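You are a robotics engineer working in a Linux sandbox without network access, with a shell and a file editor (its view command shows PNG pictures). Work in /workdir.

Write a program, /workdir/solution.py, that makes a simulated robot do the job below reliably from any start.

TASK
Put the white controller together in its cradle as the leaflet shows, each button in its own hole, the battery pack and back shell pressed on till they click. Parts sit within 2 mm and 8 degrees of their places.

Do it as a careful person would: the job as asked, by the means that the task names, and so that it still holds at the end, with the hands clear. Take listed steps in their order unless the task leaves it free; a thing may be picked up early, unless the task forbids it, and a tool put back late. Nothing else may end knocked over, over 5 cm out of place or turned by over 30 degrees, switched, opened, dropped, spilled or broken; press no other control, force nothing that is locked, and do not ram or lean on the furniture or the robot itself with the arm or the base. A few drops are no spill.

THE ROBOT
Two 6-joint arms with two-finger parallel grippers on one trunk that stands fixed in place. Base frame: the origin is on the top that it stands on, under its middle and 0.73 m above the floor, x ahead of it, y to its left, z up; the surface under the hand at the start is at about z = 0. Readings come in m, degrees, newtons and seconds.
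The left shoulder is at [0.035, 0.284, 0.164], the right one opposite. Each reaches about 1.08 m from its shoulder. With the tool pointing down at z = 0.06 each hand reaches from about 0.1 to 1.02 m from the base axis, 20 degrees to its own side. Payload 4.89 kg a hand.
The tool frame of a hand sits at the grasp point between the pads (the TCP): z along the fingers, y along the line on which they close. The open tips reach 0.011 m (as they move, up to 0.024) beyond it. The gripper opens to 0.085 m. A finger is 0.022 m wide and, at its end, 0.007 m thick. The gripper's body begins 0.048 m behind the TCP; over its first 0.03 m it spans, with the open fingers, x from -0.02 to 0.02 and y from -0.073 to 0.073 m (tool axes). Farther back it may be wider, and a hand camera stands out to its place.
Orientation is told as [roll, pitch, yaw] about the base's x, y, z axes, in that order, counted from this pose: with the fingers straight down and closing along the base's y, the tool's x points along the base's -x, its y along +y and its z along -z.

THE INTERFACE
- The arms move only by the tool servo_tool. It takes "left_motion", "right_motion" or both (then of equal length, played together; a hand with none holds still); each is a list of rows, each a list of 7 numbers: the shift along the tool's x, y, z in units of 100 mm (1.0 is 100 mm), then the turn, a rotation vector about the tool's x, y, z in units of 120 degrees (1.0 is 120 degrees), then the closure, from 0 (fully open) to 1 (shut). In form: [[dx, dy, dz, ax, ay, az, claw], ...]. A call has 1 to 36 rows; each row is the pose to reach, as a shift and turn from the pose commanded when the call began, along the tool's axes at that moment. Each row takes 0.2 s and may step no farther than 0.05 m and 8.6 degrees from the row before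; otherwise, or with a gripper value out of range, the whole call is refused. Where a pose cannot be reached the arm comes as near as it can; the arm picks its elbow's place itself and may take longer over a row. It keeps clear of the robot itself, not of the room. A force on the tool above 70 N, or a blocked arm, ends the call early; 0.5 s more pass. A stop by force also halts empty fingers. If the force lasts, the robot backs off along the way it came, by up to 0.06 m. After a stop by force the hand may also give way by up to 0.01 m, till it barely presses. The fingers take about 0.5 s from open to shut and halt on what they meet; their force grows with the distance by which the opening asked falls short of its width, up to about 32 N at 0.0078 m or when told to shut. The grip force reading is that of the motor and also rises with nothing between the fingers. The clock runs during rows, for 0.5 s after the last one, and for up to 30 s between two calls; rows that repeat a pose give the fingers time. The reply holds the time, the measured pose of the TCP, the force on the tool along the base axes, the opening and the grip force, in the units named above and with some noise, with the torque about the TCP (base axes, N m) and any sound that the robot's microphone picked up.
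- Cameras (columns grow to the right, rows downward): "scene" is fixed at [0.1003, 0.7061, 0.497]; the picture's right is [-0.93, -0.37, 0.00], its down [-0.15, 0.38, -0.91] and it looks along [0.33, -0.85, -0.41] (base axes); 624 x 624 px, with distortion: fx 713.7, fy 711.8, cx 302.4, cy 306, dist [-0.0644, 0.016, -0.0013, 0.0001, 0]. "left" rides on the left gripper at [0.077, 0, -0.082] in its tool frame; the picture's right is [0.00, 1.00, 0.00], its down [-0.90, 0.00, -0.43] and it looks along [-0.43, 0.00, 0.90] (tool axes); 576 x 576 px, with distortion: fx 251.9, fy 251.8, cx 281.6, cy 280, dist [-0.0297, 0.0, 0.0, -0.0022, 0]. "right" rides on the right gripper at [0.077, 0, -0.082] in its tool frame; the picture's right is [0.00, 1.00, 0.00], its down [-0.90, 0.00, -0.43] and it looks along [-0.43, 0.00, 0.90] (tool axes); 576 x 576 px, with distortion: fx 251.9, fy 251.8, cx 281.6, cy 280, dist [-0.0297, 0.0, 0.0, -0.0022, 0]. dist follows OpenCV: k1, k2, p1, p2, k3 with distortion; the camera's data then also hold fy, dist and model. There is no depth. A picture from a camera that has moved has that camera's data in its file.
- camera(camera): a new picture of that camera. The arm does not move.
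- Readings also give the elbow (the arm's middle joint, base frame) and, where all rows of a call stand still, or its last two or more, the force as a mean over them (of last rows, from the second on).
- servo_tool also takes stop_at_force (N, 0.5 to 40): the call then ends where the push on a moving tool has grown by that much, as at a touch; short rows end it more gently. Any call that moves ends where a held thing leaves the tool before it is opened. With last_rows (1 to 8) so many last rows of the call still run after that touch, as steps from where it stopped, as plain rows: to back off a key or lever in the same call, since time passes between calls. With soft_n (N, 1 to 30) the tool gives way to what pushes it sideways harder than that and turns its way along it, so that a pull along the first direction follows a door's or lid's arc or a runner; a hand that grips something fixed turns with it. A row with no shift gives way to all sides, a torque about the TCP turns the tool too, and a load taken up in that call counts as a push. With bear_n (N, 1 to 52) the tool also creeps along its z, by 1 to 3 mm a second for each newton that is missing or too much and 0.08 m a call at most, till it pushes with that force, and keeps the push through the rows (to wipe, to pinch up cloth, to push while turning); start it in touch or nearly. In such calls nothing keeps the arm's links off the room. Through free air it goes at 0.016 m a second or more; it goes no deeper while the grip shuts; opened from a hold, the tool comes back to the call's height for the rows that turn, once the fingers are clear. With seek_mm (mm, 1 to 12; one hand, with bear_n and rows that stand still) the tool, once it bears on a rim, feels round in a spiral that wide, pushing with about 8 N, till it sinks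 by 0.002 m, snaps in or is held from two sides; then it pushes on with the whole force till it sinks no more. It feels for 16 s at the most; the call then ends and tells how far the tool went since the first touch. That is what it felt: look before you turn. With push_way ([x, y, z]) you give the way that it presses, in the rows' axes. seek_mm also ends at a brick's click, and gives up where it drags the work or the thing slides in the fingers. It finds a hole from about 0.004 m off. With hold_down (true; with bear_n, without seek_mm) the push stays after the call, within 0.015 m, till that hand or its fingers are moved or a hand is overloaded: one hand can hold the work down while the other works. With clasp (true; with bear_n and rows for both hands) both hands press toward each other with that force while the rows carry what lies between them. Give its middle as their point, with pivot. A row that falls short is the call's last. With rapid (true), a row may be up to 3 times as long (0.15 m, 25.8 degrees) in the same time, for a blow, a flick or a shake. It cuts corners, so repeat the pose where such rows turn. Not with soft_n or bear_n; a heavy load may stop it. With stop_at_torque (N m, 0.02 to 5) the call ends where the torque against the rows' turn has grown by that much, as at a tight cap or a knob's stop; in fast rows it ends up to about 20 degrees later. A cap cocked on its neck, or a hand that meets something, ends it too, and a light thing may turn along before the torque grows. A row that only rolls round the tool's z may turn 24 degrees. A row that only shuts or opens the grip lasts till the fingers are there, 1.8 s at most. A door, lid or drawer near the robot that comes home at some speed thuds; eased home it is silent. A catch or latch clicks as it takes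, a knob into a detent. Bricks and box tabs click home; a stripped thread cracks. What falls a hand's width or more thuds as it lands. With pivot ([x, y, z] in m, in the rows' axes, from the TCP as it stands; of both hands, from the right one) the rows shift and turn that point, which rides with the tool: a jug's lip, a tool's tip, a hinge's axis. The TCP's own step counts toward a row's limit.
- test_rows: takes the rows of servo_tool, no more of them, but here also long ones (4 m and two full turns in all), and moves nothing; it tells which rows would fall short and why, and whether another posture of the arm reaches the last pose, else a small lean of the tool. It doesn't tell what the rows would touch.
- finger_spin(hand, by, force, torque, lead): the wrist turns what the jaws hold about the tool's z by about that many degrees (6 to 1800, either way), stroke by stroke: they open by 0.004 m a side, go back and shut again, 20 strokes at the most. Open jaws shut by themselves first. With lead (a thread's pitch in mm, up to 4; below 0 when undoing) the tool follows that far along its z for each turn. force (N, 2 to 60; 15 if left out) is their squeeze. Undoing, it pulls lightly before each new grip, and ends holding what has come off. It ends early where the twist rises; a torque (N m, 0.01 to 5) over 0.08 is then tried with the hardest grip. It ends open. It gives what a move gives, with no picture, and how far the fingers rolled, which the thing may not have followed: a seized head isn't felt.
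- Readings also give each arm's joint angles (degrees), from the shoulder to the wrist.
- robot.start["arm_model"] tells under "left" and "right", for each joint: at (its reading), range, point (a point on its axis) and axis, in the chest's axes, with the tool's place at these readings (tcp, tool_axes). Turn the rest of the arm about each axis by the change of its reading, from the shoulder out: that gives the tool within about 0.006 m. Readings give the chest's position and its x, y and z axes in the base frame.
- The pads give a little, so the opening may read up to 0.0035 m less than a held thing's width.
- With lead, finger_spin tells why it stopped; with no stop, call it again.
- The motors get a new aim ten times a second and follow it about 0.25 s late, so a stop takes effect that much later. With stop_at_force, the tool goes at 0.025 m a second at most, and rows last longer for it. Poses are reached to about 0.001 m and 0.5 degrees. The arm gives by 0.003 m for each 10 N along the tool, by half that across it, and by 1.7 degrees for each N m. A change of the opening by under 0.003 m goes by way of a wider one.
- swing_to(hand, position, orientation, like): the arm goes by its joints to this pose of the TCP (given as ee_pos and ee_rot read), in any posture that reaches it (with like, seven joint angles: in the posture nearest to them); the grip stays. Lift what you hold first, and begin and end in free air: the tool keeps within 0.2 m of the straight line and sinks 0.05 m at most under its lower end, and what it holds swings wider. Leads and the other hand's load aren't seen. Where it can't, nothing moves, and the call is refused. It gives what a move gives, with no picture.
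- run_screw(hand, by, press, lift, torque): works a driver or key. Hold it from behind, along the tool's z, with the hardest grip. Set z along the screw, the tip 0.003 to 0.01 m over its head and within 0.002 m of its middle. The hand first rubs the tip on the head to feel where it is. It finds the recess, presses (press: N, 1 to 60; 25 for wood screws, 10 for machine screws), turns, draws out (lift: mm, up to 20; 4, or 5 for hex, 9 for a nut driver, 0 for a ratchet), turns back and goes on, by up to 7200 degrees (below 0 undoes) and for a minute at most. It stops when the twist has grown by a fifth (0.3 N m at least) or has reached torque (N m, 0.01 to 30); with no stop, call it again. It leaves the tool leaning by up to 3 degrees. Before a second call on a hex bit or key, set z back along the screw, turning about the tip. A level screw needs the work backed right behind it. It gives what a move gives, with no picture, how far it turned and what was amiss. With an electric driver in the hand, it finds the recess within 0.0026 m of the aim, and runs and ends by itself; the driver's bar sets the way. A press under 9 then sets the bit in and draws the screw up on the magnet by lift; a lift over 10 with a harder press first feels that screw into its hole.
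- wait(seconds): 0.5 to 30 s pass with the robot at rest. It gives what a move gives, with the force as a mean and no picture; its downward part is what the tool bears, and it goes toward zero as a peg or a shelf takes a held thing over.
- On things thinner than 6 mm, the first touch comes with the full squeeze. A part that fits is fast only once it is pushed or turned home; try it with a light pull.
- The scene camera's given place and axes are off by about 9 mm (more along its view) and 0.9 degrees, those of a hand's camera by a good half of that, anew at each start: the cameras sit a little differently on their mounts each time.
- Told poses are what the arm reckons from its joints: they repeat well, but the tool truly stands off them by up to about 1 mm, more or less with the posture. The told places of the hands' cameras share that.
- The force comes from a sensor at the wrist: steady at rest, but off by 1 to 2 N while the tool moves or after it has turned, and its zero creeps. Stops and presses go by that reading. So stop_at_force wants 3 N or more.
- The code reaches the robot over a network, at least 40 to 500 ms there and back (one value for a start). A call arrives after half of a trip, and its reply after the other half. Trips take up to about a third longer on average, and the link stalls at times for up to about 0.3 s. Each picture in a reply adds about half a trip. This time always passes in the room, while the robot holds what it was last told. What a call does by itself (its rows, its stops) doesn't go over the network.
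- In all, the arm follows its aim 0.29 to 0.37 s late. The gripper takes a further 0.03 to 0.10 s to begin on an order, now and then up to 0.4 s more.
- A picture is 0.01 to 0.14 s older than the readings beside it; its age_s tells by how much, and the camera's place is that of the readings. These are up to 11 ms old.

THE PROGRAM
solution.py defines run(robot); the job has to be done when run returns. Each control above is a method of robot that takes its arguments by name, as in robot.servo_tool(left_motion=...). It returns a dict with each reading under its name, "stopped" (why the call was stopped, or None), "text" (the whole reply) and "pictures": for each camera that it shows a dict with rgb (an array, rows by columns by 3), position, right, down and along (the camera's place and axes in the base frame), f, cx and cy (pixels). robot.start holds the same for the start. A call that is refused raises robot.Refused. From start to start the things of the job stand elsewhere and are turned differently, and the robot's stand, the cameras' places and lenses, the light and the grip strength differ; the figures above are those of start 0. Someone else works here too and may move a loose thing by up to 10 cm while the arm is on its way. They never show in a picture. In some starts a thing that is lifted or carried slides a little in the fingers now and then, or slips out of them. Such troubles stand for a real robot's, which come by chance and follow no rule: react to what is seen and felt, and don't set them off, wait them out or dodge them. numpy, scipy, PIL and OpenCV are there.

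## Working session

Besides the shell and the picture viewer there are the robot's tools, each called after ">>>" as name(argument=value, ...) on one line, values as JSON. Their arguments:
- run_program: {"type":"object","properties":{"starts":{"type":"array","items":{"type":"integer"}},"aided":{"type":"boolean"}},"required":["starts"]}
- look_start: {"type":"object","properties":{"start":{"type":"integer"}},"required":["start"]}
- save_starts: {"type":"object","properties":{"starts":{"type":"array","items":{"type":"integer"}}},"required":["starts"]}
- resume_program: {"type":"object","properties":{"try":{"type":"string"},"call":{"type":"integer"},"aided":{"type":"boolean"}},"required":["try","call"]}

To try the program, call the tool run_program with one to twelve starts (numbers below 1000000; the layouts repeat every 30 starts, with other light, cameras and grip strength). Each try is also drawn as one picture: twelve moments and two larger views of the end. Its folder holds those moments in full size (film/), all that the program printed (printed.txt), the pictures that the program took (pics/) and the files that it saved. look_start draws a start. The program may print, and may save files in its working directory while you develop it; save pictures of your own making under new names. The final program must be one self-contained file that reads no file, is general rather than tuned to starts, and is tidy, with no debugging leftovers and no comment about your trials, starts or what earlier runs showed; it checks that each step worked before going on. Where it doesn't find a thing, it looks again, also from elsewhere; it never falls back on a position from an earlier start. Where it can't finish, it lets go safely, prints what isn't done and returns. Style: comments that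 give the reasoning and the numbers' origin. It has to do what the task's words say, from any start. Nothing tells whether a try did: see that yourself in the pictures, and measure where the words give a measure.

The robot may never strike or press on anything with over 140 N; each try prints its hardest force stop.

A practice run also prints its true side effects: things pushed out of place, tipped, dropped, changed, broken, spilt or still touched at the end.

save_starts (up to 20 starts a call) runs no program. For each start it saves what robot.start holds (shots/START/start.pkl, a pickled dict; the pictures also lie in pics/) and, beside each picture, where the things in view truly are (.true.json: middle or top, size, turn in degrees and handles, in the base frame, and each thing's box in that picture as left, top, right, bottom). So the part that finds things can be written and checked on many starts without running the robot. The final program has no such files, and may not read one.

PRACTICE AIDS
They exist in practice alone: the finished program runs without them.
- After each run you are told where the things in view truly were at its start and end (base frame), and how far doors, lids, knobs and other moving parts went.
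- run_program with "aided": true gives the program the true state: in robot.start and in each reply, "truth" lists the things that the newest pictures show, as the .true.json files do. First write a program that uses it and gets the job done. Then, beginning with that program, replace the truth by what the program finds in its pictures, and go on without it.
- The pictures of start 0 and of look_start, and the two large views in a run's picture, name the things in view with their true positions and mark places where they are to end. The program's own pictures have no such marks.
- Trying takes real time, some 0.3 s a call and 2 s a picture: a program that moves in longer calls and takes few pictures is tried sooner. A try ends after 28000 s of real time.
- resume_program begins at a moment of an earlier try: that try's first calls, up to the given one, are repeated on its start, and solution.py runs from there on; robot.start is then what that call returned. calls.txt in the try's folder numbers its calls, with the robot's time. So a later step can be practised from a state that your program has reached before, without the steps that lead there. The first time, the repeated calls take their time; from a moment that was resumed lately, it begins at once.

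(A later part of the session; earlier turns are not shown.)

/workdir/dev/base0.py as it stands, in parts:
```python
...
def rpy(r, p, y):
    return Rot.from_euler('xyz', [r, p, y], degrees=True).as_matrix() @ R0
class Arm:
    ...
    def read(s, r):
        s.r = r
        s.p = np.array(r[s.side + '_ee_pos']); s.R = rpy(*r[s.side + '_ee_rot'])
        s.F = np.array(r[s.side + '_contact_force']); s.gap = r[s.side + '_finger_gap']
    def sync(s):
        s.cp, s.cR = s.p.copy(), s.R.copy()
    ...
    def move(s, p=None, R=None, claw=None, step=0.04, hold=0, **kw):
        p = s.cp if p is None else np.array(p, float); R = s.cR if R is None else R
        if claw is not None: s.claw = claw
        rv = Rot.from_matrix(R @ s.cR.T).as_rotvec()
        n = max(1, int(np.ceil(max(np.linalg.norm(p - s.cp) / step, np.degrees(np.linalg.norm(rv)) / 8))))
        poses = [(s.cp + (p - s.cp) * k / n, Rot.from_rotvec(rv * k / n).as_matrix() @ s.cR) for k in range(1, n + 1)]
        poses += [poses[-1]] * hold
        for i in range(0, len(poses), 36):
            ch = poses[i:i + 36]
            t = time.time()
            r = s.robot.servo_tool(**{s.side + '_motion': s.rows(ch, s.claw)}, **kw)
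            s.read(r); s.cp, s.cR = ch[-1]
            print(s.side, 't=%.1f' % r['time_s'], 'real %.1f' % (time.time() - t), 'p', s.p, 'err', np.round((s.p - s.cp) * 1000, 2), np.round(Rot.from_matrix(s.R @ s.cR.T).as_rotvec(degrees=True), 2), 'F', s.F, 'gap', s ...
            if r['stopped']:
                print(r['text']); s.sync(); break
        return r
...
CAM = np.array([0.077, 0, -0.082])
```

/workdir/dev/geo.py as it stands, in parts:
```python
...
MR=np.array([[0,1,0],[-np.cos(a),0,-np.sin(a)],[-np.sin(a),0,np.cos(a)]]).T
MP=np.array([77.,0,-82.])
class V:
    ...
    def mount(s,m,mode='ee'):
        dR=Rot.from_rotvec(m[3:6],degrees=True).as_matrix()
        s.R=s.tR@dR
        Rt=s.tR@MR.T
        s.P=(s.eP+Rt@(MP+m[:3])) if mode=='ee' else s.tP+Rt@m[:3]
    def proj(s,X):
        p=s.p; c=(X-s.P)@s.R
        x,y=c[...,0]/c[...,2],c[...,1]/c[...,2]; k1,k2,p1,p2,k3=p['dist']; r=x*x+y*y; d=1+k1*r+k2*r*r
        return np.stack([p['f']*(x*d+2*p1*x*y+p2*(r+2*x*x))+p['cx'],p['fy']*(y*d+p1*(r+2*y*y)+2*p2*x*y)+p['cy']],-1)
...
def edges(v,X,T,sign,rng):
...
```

View /workdir/v/a.png

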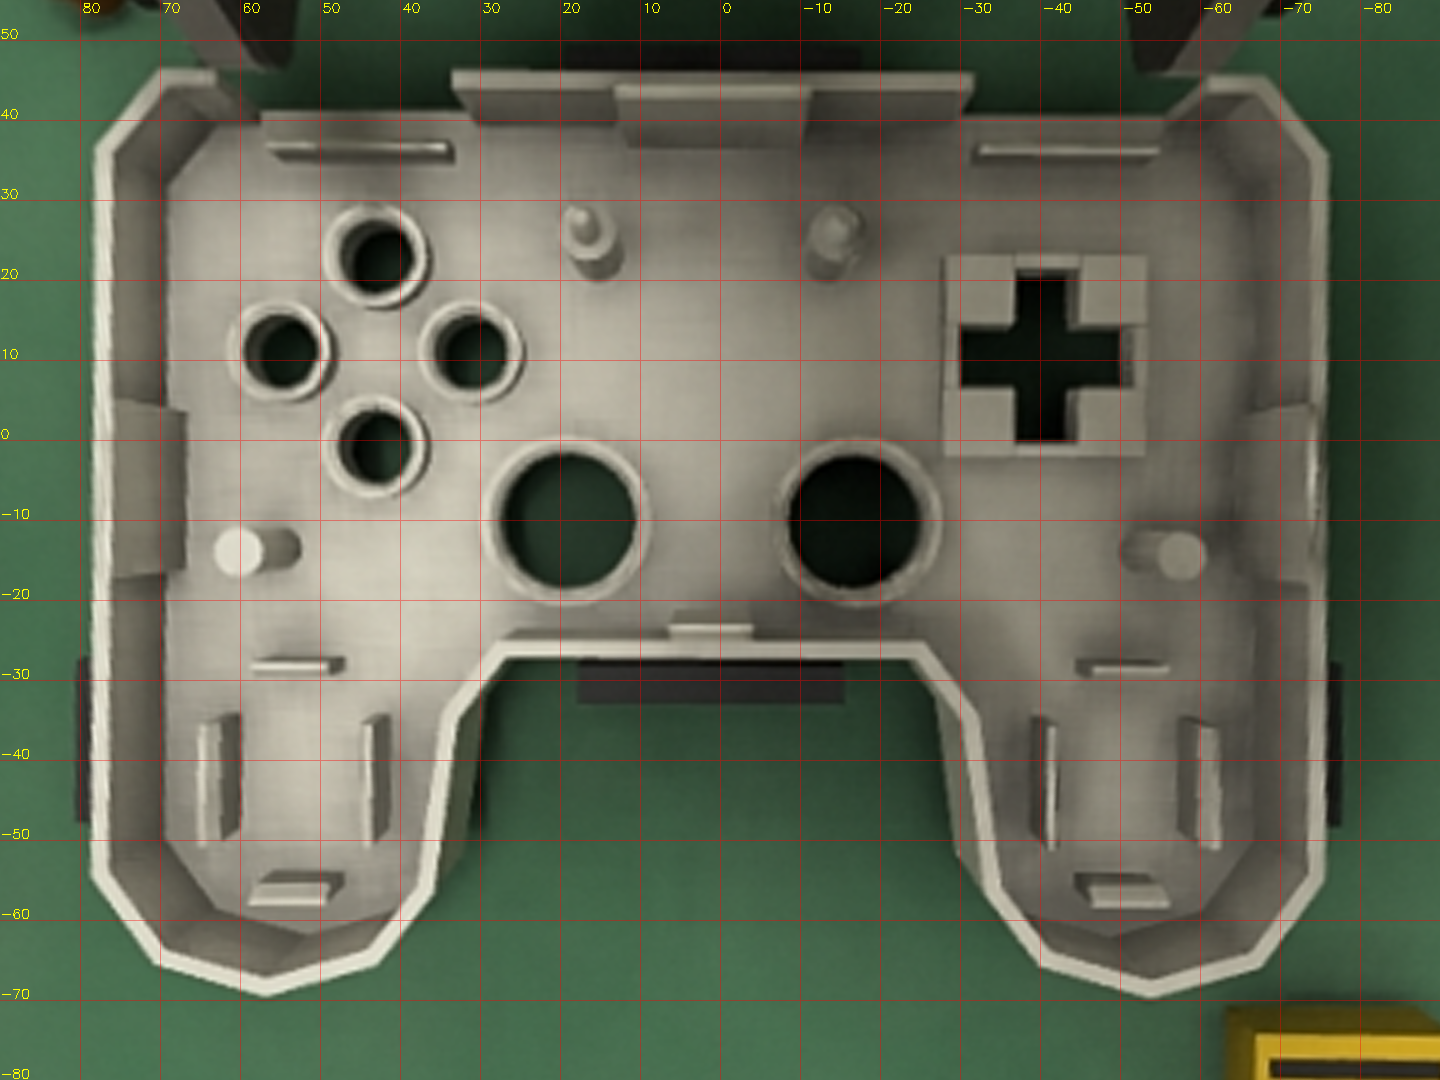

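View /workdir/v/b.png

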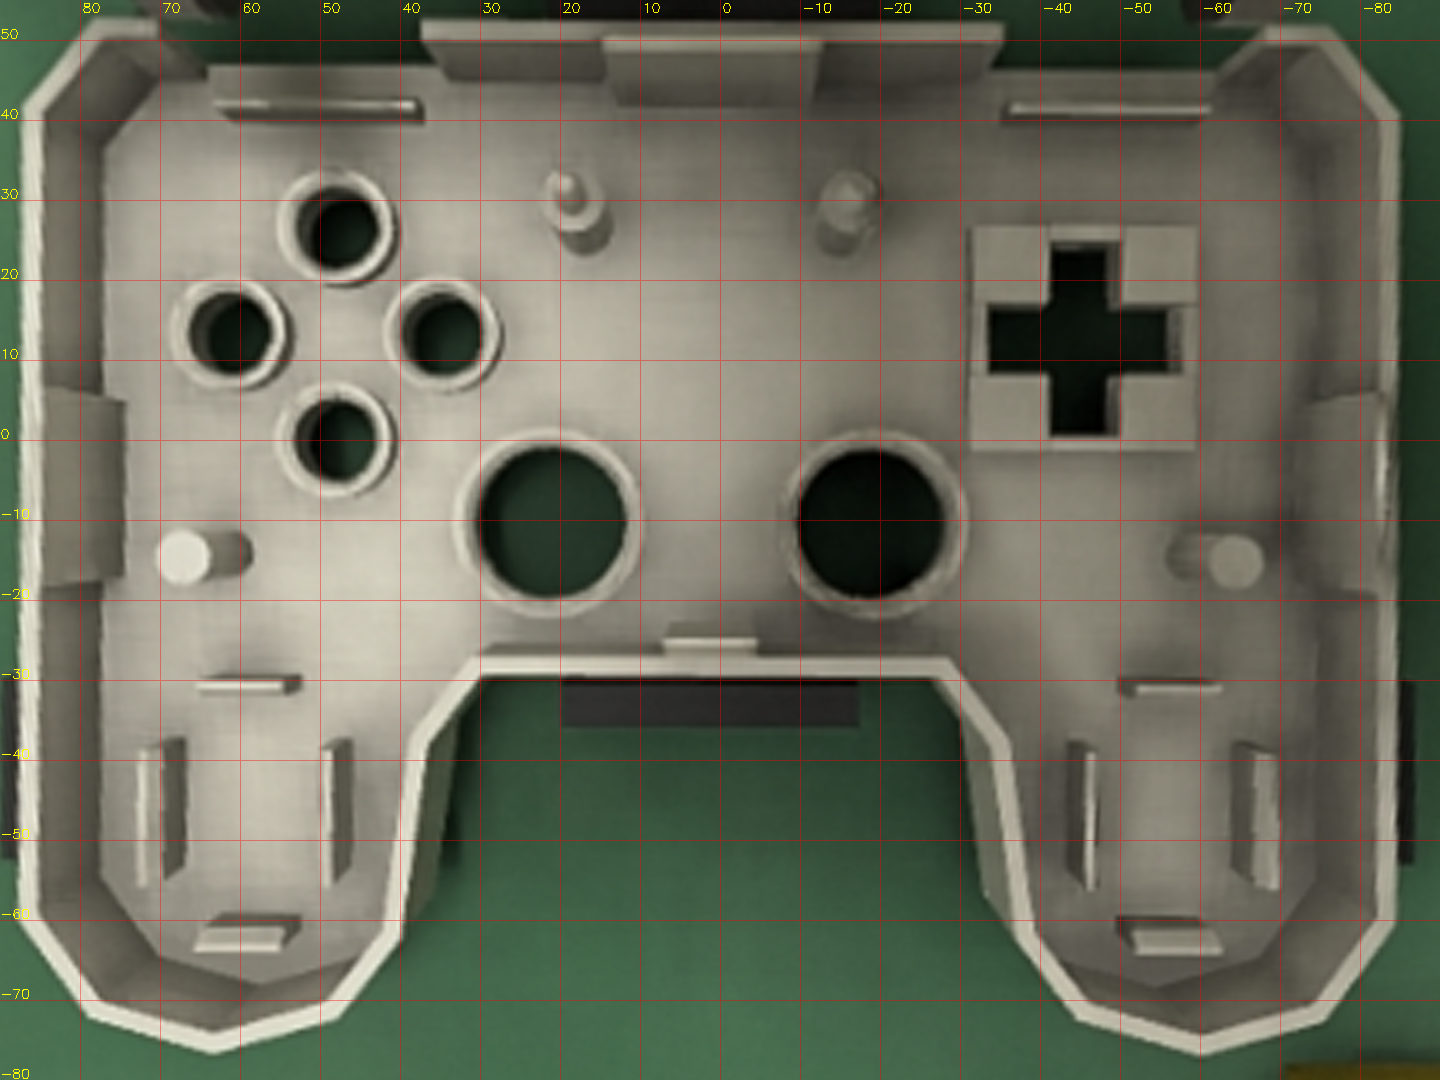

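```bash
cd /workdir && cat > dev/ba.py <<'EOF'
from geo import *
from scipy.sparse import lil_matrix
O=np.array([330,-115,0.])
views=[V(f) for f in sorted(glob.glob('/workdir/runs/003_start9/[lr]*.pkl'))]
P0=dict(zr=47.,w=2.,x0=45,y0=70,x1=36,y1=78,x2=-55,y2=78,x3=-67,y3=70,x4=-71,y4=56,x5=-67,y5=42,x6=-58,y6=36,x7=-35,y7=32,x8=-28,y8=26,
 bx=12,by=46,bs=13,br=4.9,bz=36,sx=-11,sy=20,sr=9.3,sz=35,cx=12,cy=-46,ca=12,cw=4.3,cz=36,ox=0,oy=0,oyaw=0)
keys=list(P0)
def seg(a,b,n,m=1.2):
    a,b=np.array(a,float),np.array(b,float); L=np.linalg.norm(b-a); t=(b-a)/L
    return a+np.linspace(m,L-m,n)[:,None]*t,np.tile(t,(n,1))
def model(x):
    p=dict(zip(keys,x)); out=[]
    H=[(p['x%d'%i],p['y%d'%i],p['zr']) for i in range(9)]
    poly=H+[(a,-b,c) for a,b,c in H[::-1]]
    ns=[5,20,5,5,5,5,8,4,14,4,8,5,5,5,5,20,5]
    for i in range(17):
        X,T=seg(poly[i],poly[i+1],ns[i]); out.append((X,T,1))
        if ns[i]<20:
            X,T=seg(poly[i],poly[i+1],ns[i],2.); out.append((X+np.cross([0,0,1],T)*p['w'],T,-1))
    out.append((*seg((p['x0'],-32,p['zr']),(p['x0'],-17,p['zr']),5),1)); out.append((*seg((p['x0'],17,p['zr']),(p['x0'],32,p['zr']),5),1))
    def circ(x,y,z,r,n):
        a=np.arange(n)*2*np.pi/n; out.append((np.stack([x+r*np.cos(a),y+r*np.sin(a),z+0*a],1),np.stack([-np.sin(a),np.cos(a),0*a],1),-1))
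    for dx,dy in [(1,0),(0,1),(-1,0),(0,-1)]: circ(p['bx']+dx*p['bs'],p['by']+dy*p['bs'],p['bz'],p['br'],14)
    for s in (1,-1): circ(p['sx'],s*p['sy'],p['sz'],p['sr'],22)
    a,w=p['ca'],p['cw']; c=[(a,-w),(a,w),(w,w),(w,a),(-w,a),(-w,w),(-a,w),(-a,-w),(-w,-w),(-w,-a),(w,-a),(w,-w),(a,-w)]
    for i in range(12): out.append((*seg((p['cx']+c[i][0],p['cy']+c[i][1],p['cz']),(p['cx']+c[i+1][0],p['cy']+c[i+1][1],p['cz']),3,1.5),-1))
    R=Rot.from_euler('z',p['oyaw'],degrees=True).as_matrix()
    return np.vstack([o[0] for o in out])@R.T+O+[0,p['oy'],0],np.vstack([o[1] for o in out])@R.T,np.concatenate([np.full(len(o[0]),o[2]) for o in out])
x=np.array([P0[k] for k in keys],float)
def setpose(v,d): v.R=v.tR@Rot.from_rotvec(d[3:],degrees=True).as_matrix(); v.P=v.tP+d[:3]
def pnp(v,X,T,S,rs):
    for rng in rs:
        setpose(v,v.d); q,n,ok,b=edges(v,X,T,S,rng); v.m=(q[ok],n[ok],ok)
        def f(d): setpose(v,d); return np.r_[((v.proj(X[ok])-q[ok])*n[ok]).sum(1),d[:3]*.02,d[3:]*.1]
        r=least_squares(f,v.d,loss='cauchy',f_scale=max(.2,rng/6)); v.d=r.x; v.res=r.fun
X,T,S=model(x)
for v in views: v.d=np.zeros(6); pnp(v,X,T,S,[12,10,6,4,3,2])
mode=sys.argv[1]
N=len(x); y=np.r_[x,np.zeros(12+6*len(views))]
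def pose(v,i,y):
    m=y[N:N+6] if v.side=='left' else y[N+6:N+12]; d=y[N+12+6*i:N+18+6*i]
    v.mount(m,mode); v.P=v.P+d[:3]; v.R=Rot.from_rotvec(d[3:],degrees=True).as_matrix()@v.R; return d
for it in range(4):
    sp=[]
    def f(y):
        X,T,S=model(y[:N]); o=[]
        for i,v in enumerate(views):
            d=pose(v,i,y); q,n,ok=v.m; r=((v.proj(X[ok])-q)*n).sum(1)
            o.append(np.r_[np.sign(r)*np.sqrt(np.log1p((r/.2)**2)),d[:3]/.5,d[3:]/.05])
        f.n=[len(a) for a in o]; return np.concatenate(o)
    for g in range(5):
        r0=f(y); J=np.zeros((len(r0),len(y))); e=np.r_[0,np.cumsum(f.n)]
        for k in range(N+12): z=y.copy(); z[k]+=1e-4; J[:,k]=(f(z)-r0)/1e-4
        for k in range(6):
            z=y.copy(); z[N+12+k::6]+=1e-4; c=(f(z)-r0)/1e-4
            for i in range(len(views)): J[e[i]:e[i+1],N+12+6*i+k]=c[e[i]:e[i+1]]
        if it==0 and g==0:
            for sd,o in (('left',N),('right',N+6)):
                y[o:o+6]=np.median([np.r_[(v.tR@MR.T).T@v.d[:3],v.d[3:]] for v in views if v.side==sd],0)
            for i,v in enumerate(views):
                pose(v,i,y); P,R=v.P,v.R; setpose(v,v.d); y[N+12+6*i:N+18+6*i]=np.r_[v.P-P,Rot.from_matrix(v.R@R.T).as_rotvec(degrees=True)]
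            continue
        y=y-.7*np.linalg.solve(J.T@J+1e-3*np.eye(len(y)),J.T@r0)
    X,T,S=model(y[:N])
    for i,v in enumerate(views):
        pose(v,i,y); q,n,ok,b=edges(v,X,T,S,1.5); v.m=(q[ok],n[ok],ok); v.res=((v.proj(X[ok])-q[ok])*n[ok]).sum(1)
print({k:round(float(a),2) for k,a in zip(keys,y)}); print(y[N:N+12])
for i,v in enumerate(views): print(v.name,y[N+12+6*i:N+18+6*i],len(v.res),np.median(abs(v.res)).round(3), v.tP-v.eP-v.tR@MR.T@MP)
pickle.dump({v.name:(v.P,v.R) for v in views},open('/workdir/dev/poses9.pkl','wb'))
EOF
cd dev && time python3 ba.py ee
```

```text
{'zr': 46.38, 'w': 2.18, 'x0': 45.31, 'y0': 70.08, 'x1': 35.23, 'y1': 78.15, 'x2': -56.89, 'y2': 78.14, 'x3': -67.95, 'y3': 70.1, 'x4': -71.96, 'y4': 56.06, 'x5': -67.96, 'y5': 41.98, 'x6': -58.9, 'y6': 34.94, 'x7': -36.89, 'y7': 31.92, 'x8': -28.97, 'y8': 25.94, 'bx': 11.19, 'by': 46.04, 'bs': 13.02, 'br': 5.11, 'bz': 35.87, 'sx': -11.83, 'sy': 20.02, 'sr': 9.43, 'sz': 34.25, 'cx': 11.19, 'cy': -46.06, 'ca': 12.05, 'cw': 4.41, 'cz': 35.14, 'ox': 0.0, 'oy': 0.08, 'oyaw': -0.08}
[ 0.483  2.675 -6.031  0.456 -0.106 -0.232  0.842  0.411  3.587 -0.079 -0.175 -0.232]
left_00.pkl [ 0.232  0.036  0.163  0.003 -0.003  0.019] 362 0.109 [ 1.71   0.128 -0.291]
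left_01.pkl [-0.167  0.011  0.16   0.021 -0.014  0.006] 357 0.081 [ 1.517  0.304 -0.184]
left_02.pkl [-0.006  0.076  0.042 -0.007  0.005  0.011] 361 0.09 [ 1.46   0.275 -0.423]
left_03.pkl [ 0.124  0.07   0.057  0.009 -0.001 -0.012] 348 0.095 [ 1.912  0.007 -0.146]
left_04.pkl [ 0.422 -0.162  0.115  0.031 -0.013  0.017] 293 0.125 [ 2.089 -0.025 -0.104]
left_05.pkl [-0.066  0.103 -0.08  -0.028 -0.024  0.001] 301 0.107 [ 1.694  0.495 -0.29 ]
left_06.pkl [ 0.424  0.062  0.131 -0.001  0.079 -0.007] 360 0.094 [ 1.937  0.182 -0.17 ]
left_07.pkl [-0.14   0.092  0.051  0.008 -0.003 -0.002] 354 0.094 [ 1.641  0.121 -0.167]
left_08.pkl [ 0.265 -0.018 -0.069  0.026  0.041  0.008] 341 0.083 [ 1.664  0.322 -0.506]
left_09.pkl [-0.086  0.216 -0.095  0.039 -0.013 -0.124] 316 0.098 [ 1.693  0.574 -0.418]
left_10.pkl [ 0.343  0.188 -0.071  0.071  0.055  0.023] 354 0.119 [ 1.635  0.704 -0.116]
left_11.pkl [-0.117  0.152  0.234  0.006 -0.034  0.018] 314 0.088 [ 1.514  0.64  -0.124]
left_12.pkl [0.038 0.102 0.249 0.028 0.05  0.019] 340 0.093 [1.495 0.392 0.072]
left_13.pkl [ 0.144  0.127 -0.1   -0.01   0.031  0.005] 308 0.096 [ 1.457  0.13  -0.256]
left_14.pkl [-0.046  0.194 -0.03  -0.012  0.039  0.05 ] 349 0.102 [ 1.245  0.075 -0.359]
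left_15.pkl [ 0.016  0.098 -0.118  0.046 -0.026 -0.011] 315 0.081 [ 1.539  0.299 -0.545]
left_16.pkl [ 0.055  0.258 -0.059  0.024  0.026  0.002] 354 0.112 [ 1.383  0.623 -0.462]
right_00.pkl [ 0.085  0.414  0.292 -0.021  0.016  0.004] 360 0.111 [-0.094  1.08  -1.294]
right_01.pkl [ 0.198  0.093  0.138  0.     0.003 -0.027] 360 0.096 [ 0.128  1.085 -1.374]
right_02.pkl [ 0.087 -0.06  -0.114 -0.029  0.012 -0.014] 349 0.074 [-0.009  0.831 -1.514]
right_03.pkl [ 0.16   0.156 -0.059 -0.011 -0.001 -0.004] 350 0.118 [ 0.151  1.091 -1.149]
right_04.pkl [ 0.096  0.067  0.131 -0.001 -0.009  0.031] 288 0.115 [ 0.133  1.007 -0.994]
right_05.pkl [-0.221 -0.039  0.025 -0.017 -0.014  0.006] 287 0.108 [ 0.033  0.817 -1.193]
right_06.pkl [0.101 0.197 0.118 0.026 0.012 0.003] 344 0.081 [-0.038  1.006 -1.353]
right_07.pkl [ 0.06   0.098 -0.102 -0.012 -0.009 -0.027] 362 0.094 [-0.031  1.12  -1.446]
right_08.pkl [ 0.263 -0.036  0.046  0.019  0.039 -0.029] 344 0.085 [-0.116  0.837 -1.283]
right_09.pkl [ 0.217  0.041  0.097 -0.01   0.009  0.019] 313 0.084 [ 0.207  0.706 -1.403]
right_10.pkl [ 0.226  0.041 -0.165  0.06   0.035  0.018] 355 0.132 [-0.01   1.029 -1.352]
right_11.pkl [-0.09   0.318  0.106  0.002 -0.012 -0.003] 311 0.08 [-0.017  1.173 -1.469]
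right_12.pkl [-0.024 -0.224  0.014 -0.016  0.026  0.001] 343 0.089 [-0.164  0.36  -1.377]
right_13.pkl [ 0.093 -0.052 -0.143  0.     0.052 -0.011] 312 0.098 [-0.18   0.794 -1.494]
right_14.pkl [-0.109  0.    -0.222 -0.068  0.024  0.058] 352 0.109 [-0.237  0.74  -1.524]
right_15.pkl [-0.156 -0.018  0.047  0.026 -0.034 -0.01 ] 308 0.077 [-0.191  0.97  -1.28 ]
right_16.pkl [-0.025  0.129  0.122 -0.005 -0.019 -0.008] 314 0.085 [-0.034  0.917 -1.276]
real	0m7.082s
user	0m9.233s
sys	0m0.152s
```

```bash
cd /workdir && python3 - <<'EOF'
s=open('dev/base0.py').read()
s=s.replace("            if r['stopped']:\n                print(r['text']); s.sync(); break","            if r['stopped'] or np.linalg.norm(s.p - s.cp) > 0.003:\n                print('!!', [l for l in r['text'].split('\\n') if not l.startswith(('left_', 'right_', 'chest'))]); s.sync(); break")
s+='''
def snap(A, name, **kw):
    r = A.robot.camera(camera=A.side)
    r['ee'] = (A.p, A.R, A.gap); r['cmd'] = (A.cp, A.cR); r['last'] = {k: v for k, v in A.r.items() if k != 'pictures'}; r.update(kw)
    pickle.dump(r, open(name + '.pkl', 'wb'))
    return r
def aim(target, dist, yaw, lean, off=15):
    R = rpy(0, -lean, yaw)
    d = R @ np.array([-np.sin(np.radians(off)), 0, np.cos(np.radians(off))])
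    return np.array(target) - d * dist - R @ CAM, R
def RX(a): return Rot.from_euler('x', a, degrees=True).as_matrix()
def quiet(): print('\\n' * 3000)
'''
open('dev/base0.py','w').write(s)
EOF
cat dev/base0.py > solution.py; cat >> solution.py <<'EOF'
def run(robot):
    L, R = Arm(robot, 'left'), Arm(robot, 'right')
    R.move([0.35, -0.4, 0.35], rpy(0,0,0))
    L.move([0.42, 0.42, 0.35], rpy(0,0,0))
    L.move([0.42, 0.42, 0.05])
    print(robot.test_rows(left_motion=[[0,0,-1,0,0,0,0],[3,0,0,0,0,0,0],[0,0,0,0,0,1.4,0],[0,-8,-2,0,0,0,0]]))
    for d in [.2,.2,.2,.2,-.2,-.2,-.2,-.2,.5,-.5,.1,.1,.1]:
        L.move(L.cp + np.array([d, d, 0]) / 1000)
    for c in [0, .2, .4, .6, .7, .8, .9, 1]:
        L.move([0.42, 0.42, 0.03], claw=c, hold=2)
        snap(L, 'claw%03d' % (c * 100))
        L.move([0.42, 0.42, 0.005], step=0.001, stop_at_force=4)
        r = robot.wait(seconds=0.5); L.read(r); print('TOUCH', c, L.gap, L.p, L.F, r['left_gripper_force'])
        L.move([0.42, 0.42, 0.032]); L.sync()
    L.move([0.4, 0.3, 0.2], claw=0)
    P = np.array([0.36, 0.0, 0.22])
    Ro = RX(45) @ rpy(0, 0, -90)
    R.move([0.36, -0.25, 0.25], Ro)
    def show(name, depth, dist, views):
        L.move([L.cp[0], L.cp[1], 0.1]); snap(L, name + '_own')
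        for i, (roll, yaw) in enumerate(views):
            Rh = RX(roll) @ rpy(0, 0, yaw)
            L.move(P - Rh[:, 2] * depth, Rh)
            if i == 0: R.move(P - Ro @ np.array([-0.17, 0, 0.985]) * dist - Ro @ CAM, Ro, hold=1)
            snap(R, '%s_%d' % (name, i), other=(L.p, L.R, L.gap))
        R.move([0.36, -0.25, 0.25], Ro)
    def item(name, x, y, tip, yaw, opening, depth, dist, views):
        Rg = rpy(0, 0, yaw)
        L.move([x, y, 0.12], Rg, claw=1 - opening / 85); L.move([x, y, tip + 0.0235], step=0.02); snap(L, name + '_pre')
        L.move(claw=1); print('GRIP', name, L.gap, L.r['left_gripper_force'])
        show(name, depth, dist, views)
        L.move([x, y, 0.12], Rg); L.move([x, y, tip + 0.0238], step=0.02); L.move(claw=1 - opening / 85); L.move([x, y, 0.12])
    item('button', 0.401, -0.019, 0.027, 0, 30, 0.028, 0.05, [(-45, 90), (-45, 60), (-45, 0), (-75, 0)])
    item('stick', 0.226, 0.144, 0.037, 0, 30, 0.032, 0.055, [(-45, 90), (-45, 0), (-20, 0), (-75, 0)])
    item('cross', 0.461, 0.076, 0.027, -32, 30, 0.028, 0.055, [(-45, 90), (-45, 45), (-45, 0), (-20, 0), (-75, 0), (-95, 0)])
    item('motor', 0.384, 0.140, 0.019, -4, 40, 0.022, 0.055, [(-45, 90), (-45, 45), (-45, 0), (-75, 0), (-95, 0)])
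    item('key', 0.307, 0.042, 0.021, -72, 20, 0.024, 0.06, [(-45, 90), (-45, 45), (-45, 0), (-75, 0), (-95, 0)])
    quiet()
EOF
```

```text
(no output)
```

>>> run_program(starts=[9], aided=true)

```text
start 9: the program ran to its end; ended at 240 s after 167 calls; force stops 1, the hardest at 70 N; side effects: gp motor0 is still touched; picture: runs/004_start9/film.png
truly, at the start (base frame, m): orange button middle [0.401, -0.019, 0.023], turned -103.0 degrees; teal button middle [0.331, 0.124, 0.023], turned 77.0 degrees; pink button middle [0.243, 0.202, 0.023], turned -179.0 degrees; thumb stick middle [0.226, 0.144, 0.028], turned 35.0 degrees; thumb stick middle [0.505, -0.034, 0.014], turned -10.0 degrees; cross pad middle [0.461, 0.076, 0.023], turned -32.0 degrees; rumble motor middle [0.384, 0.14, 0.023], turned -94.0 degrees; rumble motor middle [0.459, 0.173, 0.023], turned -180.0 degrees; shoulder key middle [0.307, 0.042, 0.02], turned -72.0 degrees; shoulder key middle [0.304, -0.412, 0.02], turned 77.0 degrees; circuit board middle [0.447, -0.115, 0.029], turned -90.0 degrees; battery pack middle [0.219, -0.211, 0.019], turned 0.0 degrees; back shell middle [0.421, -0.34, 0.026], turned -47.0 degrees; controller leaflet middle [0.63, -0.115, 0.133], turned -90.0 degrees; front shell middle [0.316, -0.115, 0.041], turned -90.0 degrees; green work board middle [0.355, -0.115, 0.019], turned -90.0 degrees
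truly, at the end (base frame, m): orange button middle [0.4, -0.019, 0.023], turned -103.0 degrees; teal button middle [0.331, 0.124, 0.023], turned 77.0 degrees; purple button middle [0.206, -0.133, 0.009], turned 29.0 degrees; pink button middle [0.243, 0.202, 0.023], turned -179.0 degrees; thumb stick middle [0.226, 0.144, 0.028], turned 36.0 degrees; thumb stick middle [0.505, -0.034, 0.014], turned -10.0 degrees; cross pad middle [0.449, 0.036, 0.023], turned 1.0 degrees; rumble motor middle [0.338, 0.013, 0.149], turned -154.0 degrees; rumble motor middle [0.459, 0.173, 0.023], turned -180.0 degrees; shoulder key middle [0.307, 0.042, 0.02], turned -72.0 degrees; shoulder key middle [0.304, -0.412, 0.02], turned 77.0 degrees; circuit board middle [0.447, -0.115, 0.029], turned -90.0 degrees; battery pack middle [0.219, -0.211, 0.019], turned 0.0 degrees; back shell middle [0.421, -0.34, 0.026], turned -47.0 degrees; front shell middle [0.317, -0.115, 0.041], turned -90.0 degrees; green work board middle [0.355, -0.115, 0.019], turned -90.0 degrees
```

```bash
cd /workdir && grep -v '^$' runs/004_start9/printed.txt | sed -e 's/real [0-9.]* //; s/ stop None \[\].*//; s/  */ /g' | sed -n '4,17p' | cut -c1-1200; grep -E -B1 '^!!' runs/004_start9/printed.txt | sed -e 's/real [0-9.]* //; s/  */ /g' | cut -c1-400 | sed -n '1,5p;24,60p'; grep -E 'TOUCH|GRIP' runs/004_start9/printed.txt; cd runs/004_start9;  python3 ../../dev/show.py ../../v/a.png button_[0-9].pkl stick_[0-9].pkl cross_[0-9].pkl motor_[0-9].pkl key_0.pkl -c 5 -s 1.3 -b 140 70 430 360
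```

```text
{'stopped': None, 'text': "left hand would fall short: row 2, 3, 4 (row 2: the arm would meet the robot's body; short by 0.141 m and 0.0 degrees; no clear posture reaches the last pose from here; it does with the tool turned by [-30.0, 0.0, 0.0] degrees about the base axes)", 'left hand would fall short': "row 2, 3, 4 (row 2: the arm would meet the robot's body; short by 0.141 m and 0.0 degrees; no clear posture reaches the last pose from here; it does with the tool turned by [-30.0, 0.0, 0.0] degrees about the base axes)", 'truth': [{'name': 'orange button', 'centre': [0.401, -0.019, 0.023], 'size': [0.012, 0.012, 0.018], 'yaw': -103.0, 'tilt': 0, 'foot_top_z': [0.014, 0.032]}, {'name': 'teal button', 'centre': [0.331, 0.124, 0.023], 'size': [0.012, 0.012, 0.018], 'yaw': 77.0, 'tilt': 0, 'foot_top_z': [0.014, 0.032]}, {'name': 'pink button', 'centre': [0.243, 0.202, 0.023], 'size': [0.012, 0.012, 0.018], 'yaw': -179.0, 'tilt': 0, 'foot_top_z': [0.014, 0.032]}, {'name': 'thumb stick', 'centre': [0.226, 0.144, 0.028], 'size': [0.025, 0.025, 0.028], 'yaw': 35.0, 'tilt': 0, 'foot_top_z': [0.014, 0.042]}, {'name': 'thumb stick', 'centre': [0.505, -0.034, 0.014], 'size': [0.025, 0.025, 
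left t=8.1 p [0.42 0.4199 0.0501] err [-0.2 -0.3 0.1] [0. 0. 0.] F [ 0.1 0.3 -0.1] gap 0.0852
left t=9.1 p [0.4209 0.4204 0.05 ] err [0.5 0. 0. ] [0. 0. 0.] F [0. 0.6 0. ] gap 0.0852
left t=10.1 p [0.4209 0.4204 0.05 ] err [ 0.3 -0.2 0. ] [0. 0. 0.] F [0.3 0.4 0.1] gap 0.0852
left t=11.2 p [0.4209 0.4204 0.05 ] err [ 0.1 -0.4 0. ] [0. 0. 0.] F [ 0.7 0.3 -0.2] gap 0.0852
left t=12.2 p [0.4209 0.4204 0.05 ] err [ 0.3 -0.2 0. ] [0. 0. 0.] F [0.5 0.3 0. ] gap 0.0852
left t=13.2 p [0.4209 0.4204 0.05 ] err [0.5 0. 0. ] [0. 0. 0.] F [ 0.4 0. -0.2] gap 0.0852
left t=14.2 p [0.4209 0.4204 0.05 ] err [0.7 0.2 0. ] [0. 0. 0.] F [0.6 0. 0.1] gap 0.0852
left t=15.2 p [0.4199 0.4199 0.0499] err [-0.1 -0.1 -0.1] [0. 0. 0.] F [ 0.4 0. -0.2] gap 0.0852
left t=16.3 p [0.4208 0.4202 0.0497] err [ 0.3 -0.3 -0.3] [0. 0. 0.] F [-0.1 0.3 -0.1] gap 0.0852
left t=17.3 p [0.4201 0.4198 0.0497] err [ 0.1 -0.2 -0.3] [0. 0. 0.] F [ 0. 0. -0.9] gap 0.0852
left t=18.4 p [0.4201 0.4198 0.0497] err [ 0. -0.3 -0.3] [0. 0. 0.] F [ 0.4 0.3 -0.4] gap 0.0852
left t=19.4 p [0.4201 0.4198 0.0497] err [-0.1 -0.4 -0.3] [0. 0. 0.] F [ 0.5 0.1 -0.3] gap 0.0852
left t=20.4 p [0.4207 0.4201 0.0498] err [ 0.4 -0.2 -0.2] [0. 0. 0.] F [ 0.1 0.3 -0.2] gap 0.0852
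left t=27.3 p [0.4207 0.4201 0.0109] err [0.7 0.1 5.9] [0. 0. 0.] F [-0.2 -0.4 1.2] gap 0.0852 stop stopped in row 22 (left hand): the force on the tool changed by as much as was asked; the commanded pose now lies on the row's line, as far along as the tool got [] [-21.8, 4.2, 0.0, 144.5, 148.7, 90.0, -21.8]
!! ['time_s: 27.3', "left joints allow a turn about the tool's z of: [150.0, -190.0]", "stopped in row 22 (left hand): the force on the tool changed by as much as was asked; the commanded pose now lies on the row's line, as far along as the tool got"]
--
left t=35.3 p [0.4201 0.4207 0.0167] err [ 0.1 0.7 11.7] [0. 0.1 0. ] F [ 1.1 -0.5 1. ] gap 0.0684 stop stopped in row 16 (left hand): the force on the tool changed by as much as was asked; the commanded pose now lies on the row's line, as far along as the tool got [] [-22.0, 3.0, 0.0, 144.3, 147.3, 90.0, -22.0]
!! ['time_s: 35.3', "left joints allow a turn about the tool's z of: [150.0, -190.0]", "stopped in row 16 (left hand): the force on the tool changed by as much as was asked; the commanded pose now lies on the row's line, as far along as the tool got"]
--
left t=169.8 p [0.3599 0.0282 0.221 ] err [-0.1 0.31 3.44] [7.2 0.21 0.09] F [ 1.1 -4.6 0.5] gap 0.012 stop None [] [3.0, 28.5, 0.0, 144.6, 228.3, 3.8, 55.4]
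!! ['time_s: 169.8', "left hand out of reach, approached as far as the arm can: row 3 (row 3: the arm can't take that pose from this posture; short by 0.003 m and 7.0 degrees)", "left joints allow a turn about the tool's z of: [240.0, -130.0]"]
--
left t=173.6 p [0.3613 0.029 0.2197] err [-99.7 -47. 99.7] [-84.45 24.45 25.15] F [ 1. -3.7 -0.4] gap 0.012 stop None [] [2.9, 23.2, 0.0, 147.2, 210.1, 3.9, 39.7]
!! ['time_s: 173.6', "left hand out of reach, approached as far as the arm can: row 1 (row 1: the arm can't take that pose from this posture; short by 0.011 m and 7.0 degrees)", "left joints allow a turn about the tool's z of: [220.0, -140.0]"]
left t=176.6 p [0.4486 0.07 0.0739] err [-12.4 -6. 23.1] [0. 0.4 0.1] F [ 0.2 -3. 3.3] gap 0.012 stop stopped in row 11 (left hand): the force on the tool passed its limit at 70 N (the readings are from after the stop); the commanded pose is now the measured one [] [-3.8, 28.0, 0.0, 133.6, 107.0, 5.1, -54.3]
!! ['time_s: 176.6', "left joints allow a turn about the tool's z of: [130.0, -230.0]", 'stops so far: 1, the hardest at 70 N', 'stopped in row 11 (left hand): the force on the tool passed its limit at 70 N (the readings are from after the stop); the commanded pose is now the measured one']
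--
left t=205.7 p [0.3596 0.0231 0.2187] err [ -24.4 -116.9 98.7] [-88.76 3.18 3.09] F [ 1.1 -5.3 0.2] gap 0.0175 stop None [] [3.9, 33.5, 0.0, 139.9, 245.8, 4.1, 72.4]
!! ['time_s: 205.7', "left hand out of reach, approached as far as the arm can: row 1 (row 1: the arm can't take that pose from this posture; short by 0.011 m and 7.0 degrees)", "left joints allow a turn about the tool's z of: [250.0, -110.0]", 'stops so far: 1, the hardest at 70 N']
left t=207.1 p [0.3635 0.04 0.1922] err [ -20.5 -100. 149.4] [-0.4 0. 0.2] F [ 1.2 -4.1 -0.1] gap 0.0175 stop None [] [0.7, 34.8, 0.0, 145.9, 228.9, 1.2, 48.3]
!! ['time_s: 207.1', "left hand out of reach, approached as far as the arm can: row 2 (row 2: the arm can't take that pose from this posture; short by 0.006 m and 0.0 degrees)", "left joints allow a turn about the tool's z of: [210.0, -170.0]", 'stops so far: 1, the hardest at 70 N']
--
left t=209.9 p [0.3634 0.0435 0.1884] err [-20.6 -96.5 68.4] [0.3 0. 0.4] F [ 0.9 -4.9 -0.1] gap 0.0408 stop None [] [0.1, 28.9, 0.0, 149.8, 208.1, 1.3, 29.4]
!! ['time_s: 209.9', "left hand out of reach, approached as far as the arm can: row 1 (row 1: the arm can't take that pose from this posture; short by 0.026 m and 0.0 degrees)", "left joints allow a turn about the tool's z of: [220.0, -170.0]", 'stops so far: 1, the hardest at 70 N']
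left t=211.5 p [0.3629 0.043 0.1882] err [55.9 1. 68.2] [-76.11 54.48 56.52] F [ 1.2 -4.2 -0.2] gap 0.0197 stop None [] [0.2, 26.5, 0.0, 150.5, 201.5, 1.5, 24.2]
!! ['time_s: 211.5', "left hand out of reach, approached as far as the arm can: row 1 (row 1: the arm can't take that pose from this posture; short by 0.006 m and 7.0 degrees)", "left joints allow a turn about the tool's z of: [210.0, -180.0]", 'stops so far: 1, the hardest at 70 N']
left t=213.6 p [0.3269 0.043 0.0958] err [19.9 1. 51.3] [ 0.3 -0.1 -0.2] F [ 1. -4.2 1.1] gap 0.0197 stop stopped in row 7 (left hand): the arm was blocked (hand on something outside); the commanded pose is now the measured one [] [0.3, 51.8, 0.0, 152.6, 223.7, 1.8, 18.8]
!! ['time_s: 213.6', "left joints allow a turn about the tool's z of: [210.0, -170.0]", 'the left forearm leant on something, up to 92 N', 'hardest press of base, trunk or arm so far: 58 N', 'stops so far: 2, the hardest at 70 N', 'stopped in row 7 (left hand): the arm was blocked (hand on something outside); the commanded pose is now the measured one']
--
left t=231.4 p [0.3602 0.0233 0.221 ] err [ 0.2 -0.61 3.09] [5.5 0.1 0.1] F [ 0.9 -4.5 -0.4] gap 0.0175 stop None [] [3.9, 35.0, 0.0, 137.1, 255.3, 4.0, 83.2]
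!! ['time_s: 231.4', "left hand out of reach, approached as far as the arm can: row 3 (row 3: the arm can't take that pose from this posture; short by 0.002 m and 5.0 degrees)", "left joints allow a turn about the tool's z of: [260.0, -100.0]", 'hardest press of base, trunk or arm so far: 58 N', 'stops so far: 2, the hardest at 70 N']
--
left t=234.9 p [0.36 0.0242 0.2199] err [ 53. -17.8 99.9] [-75.89 55.23 55.54] F [ 1.2 -4.4 -0.4] gap 0.0175 stop None [] [3.7, 33.6, 0.0, 139.7, 245.6, 3.4, 72.0]
!! ['time_s: 234.9', "left hand out of reach, approached as far as the arm can: row 1 (row 1: the arm can't take that pose from this posture; short by 0.007 m and 7.0 degrees)", "left joints allow a turn about the tool's z of: [250.0, -110.0]", 'hardest press of base, trunk or arm so far: 58 N', 'stops so far: 2, the hardest at 70 N']
left t=236.8 p [0.3387 0.0321 0.1518] err [ 31.7 -9.9 107. ] [ 0.1 -0.2 0.1] F [ 0.5 -4.2 0.4] gap 0.0175 stop stopped in row 6 (left hand): the arm was blocked (forearm on something outside); the commanded pose is now the measured one [] [2.4, 46.9, 0.0, 143.8, 251.5, 2.3, 60.2]
!! ['time_s: 236.8', "left joints allow a turn about the tool's z of: [250.0, -120.0]", 'the left forearm leant on something, up to 73 N', 'hardest press of base, trunk or arm so far: 61 N', 'stops so far: 3, the hardest at 70 N', 'stopped in row 6 (left hand): the arm was blocked (forearm on something outside); the commanded pose is now the measured one']
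--
left t=239.4 p [0.3371 0.0327 0.1504] err [30.1 -9.3 30.4] [ 0.1 -0.4 0.1] F [ 0.8 -4.9 -0.5] gap 0.0197 stop stopped in row 2 (left hand): the arm was blocked (forearm on something outside); the commanded pose is now the measured one [] [2.3, 47.2, 0.0, 144.2, 251.7, 2.3, 59.3]
!! ['time_s: 239.4', "left hand out of reach, approached as far as the arm can: row 2 (row 2: the arm would meet the robot's body; short by 0.008 m and 0.0 degrees)", "left joints allow a turn about the tool's z of: [250.0, -130.0]", 'the left forearm leant on something, up to 41 N', 'hardest press of base, trunk or arm so far: 61 N', 'stops so far: 4, the hardest at 70 N', 'stopped in row 2 (left
TOUCH 0 0.0852 [0.4207 0.4201 0.0109] [0.2 0.1 0.8] 0.0
TOUCH 0.2 0.0684 [0.4201 0.4207 0.0167] [ 0.9 -0.7  0.5] 0.0
TOUCH 0.4 0.0511 [0.4199 0.4205 0.0208] [-0.5 -0.4  0.1] 0.0
TOUCH 0.6 0.0343 [0.4197 0.4203 0.0232] [-0.1  0.4 -0.3] 0.0
TOUCH 0.7 0.0252 [0.4202 0.4193 0.0239] [ 0.2  0.6 -0.3] 0.1
TOUCH 0.8 0.0173 [0.4201 0.4206 0.0243] [-0.2  0.2  0.2] 0.0
TOUCH 0.9 0.0089 [0.4195 0.4202 0.0243] [-0.3  0.4  0. ] 0.1
TOUCH 1 0.0 [0.4204 0.4204 0.024 ] [0.1 0.3 2.2] 21.4
GRIP button 0.0125 27.3
GRIP stick 0.0108 26.6
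GRIP cross 0.012 26.6
GRIP motor 0.0175 27.2
GRIP key 0.0175 26.7
```

View /workdir/v/a.png

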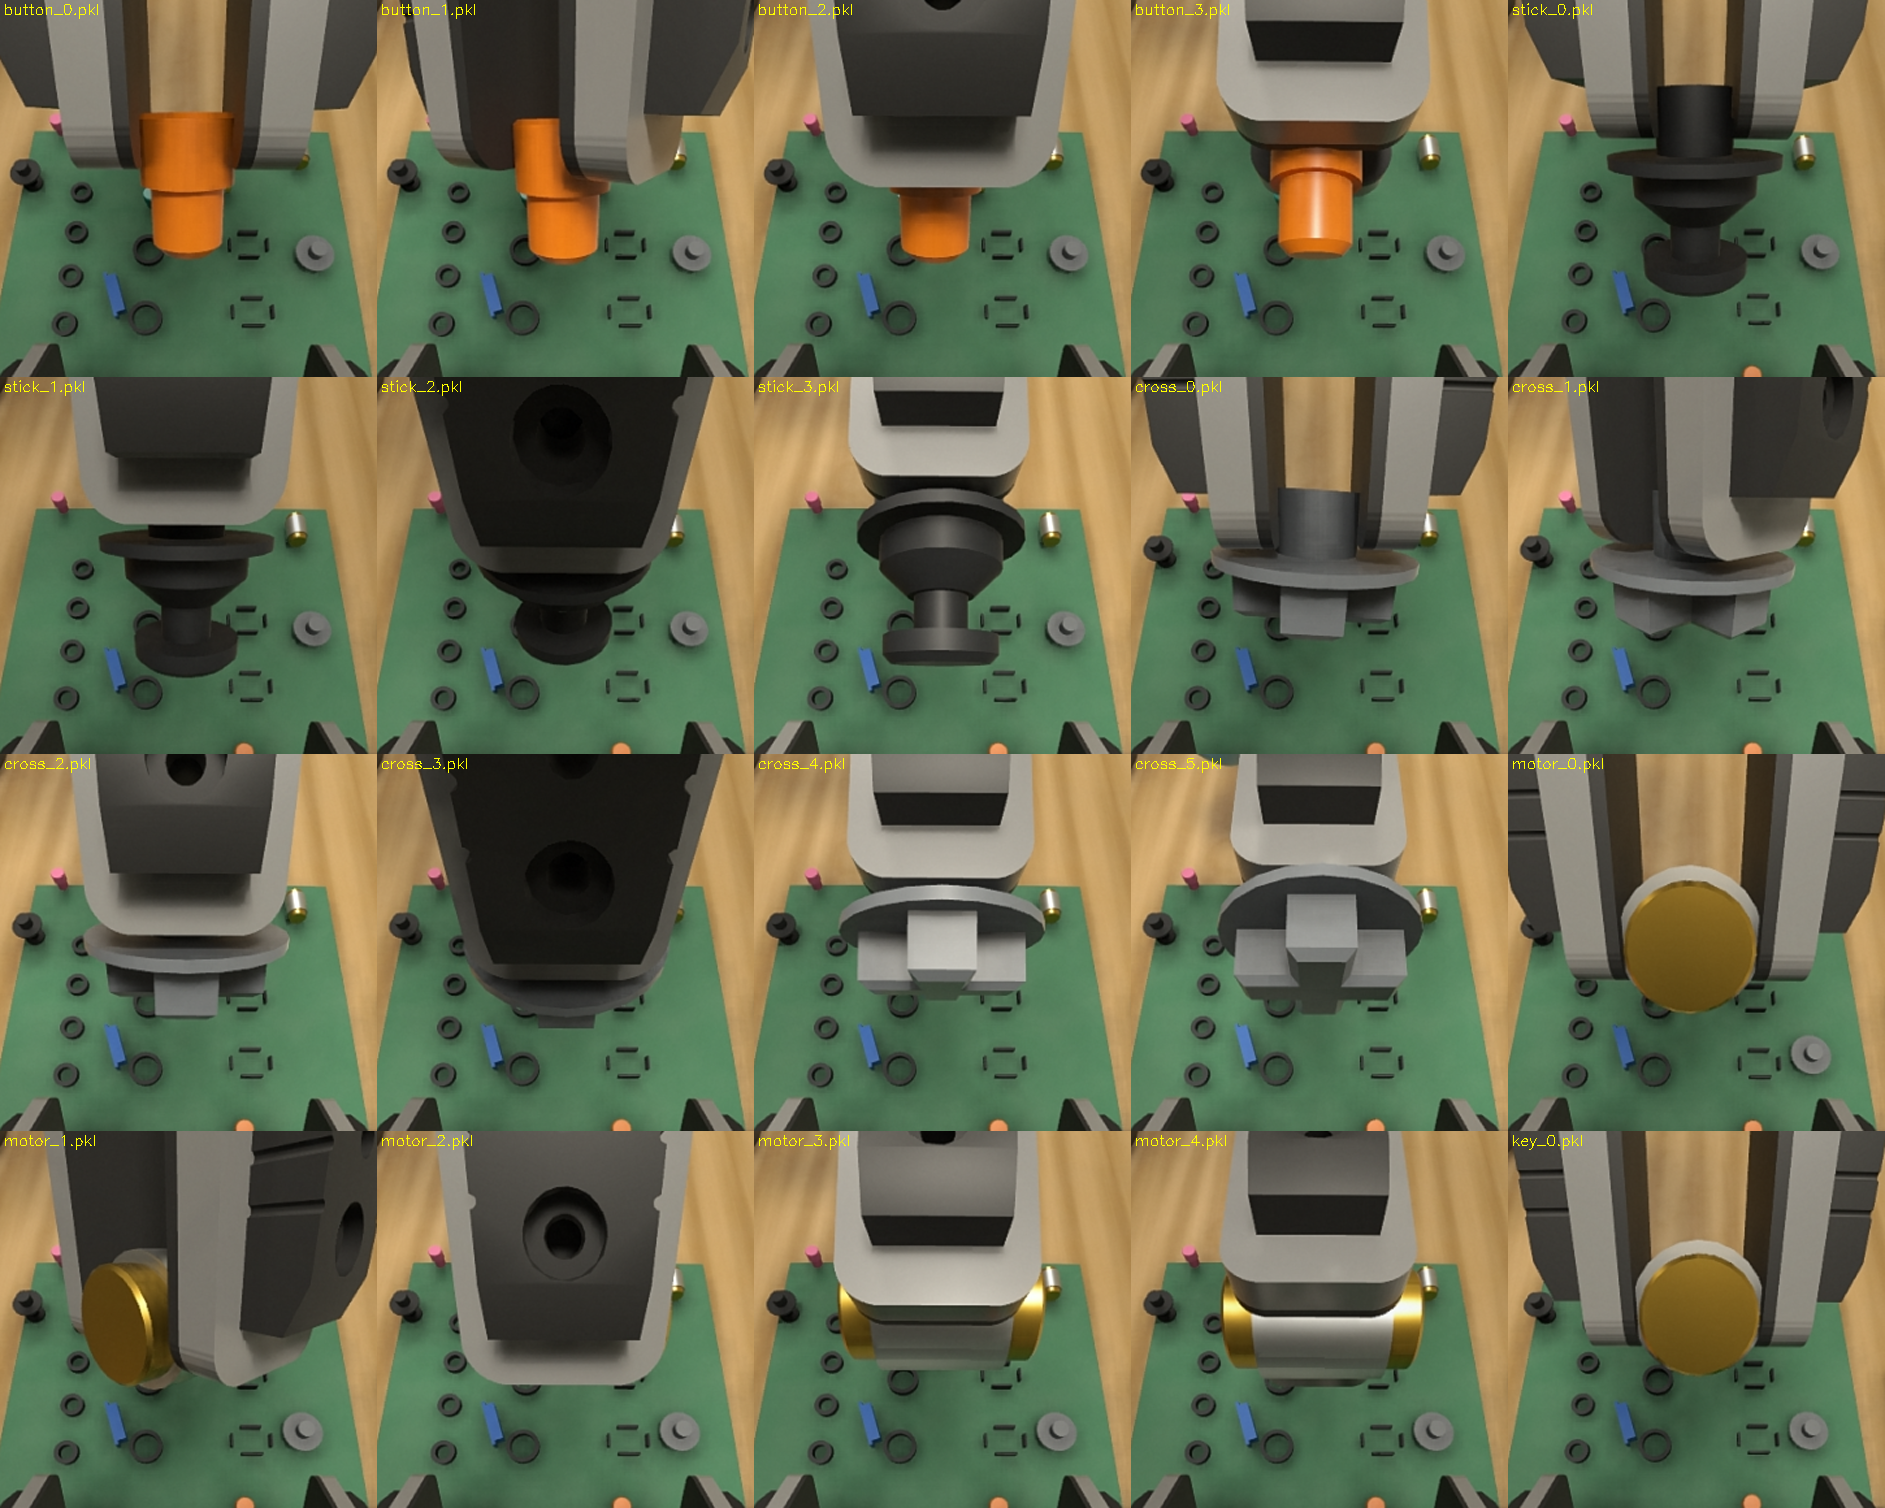

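View /workdir/runs/004_start9/film.png

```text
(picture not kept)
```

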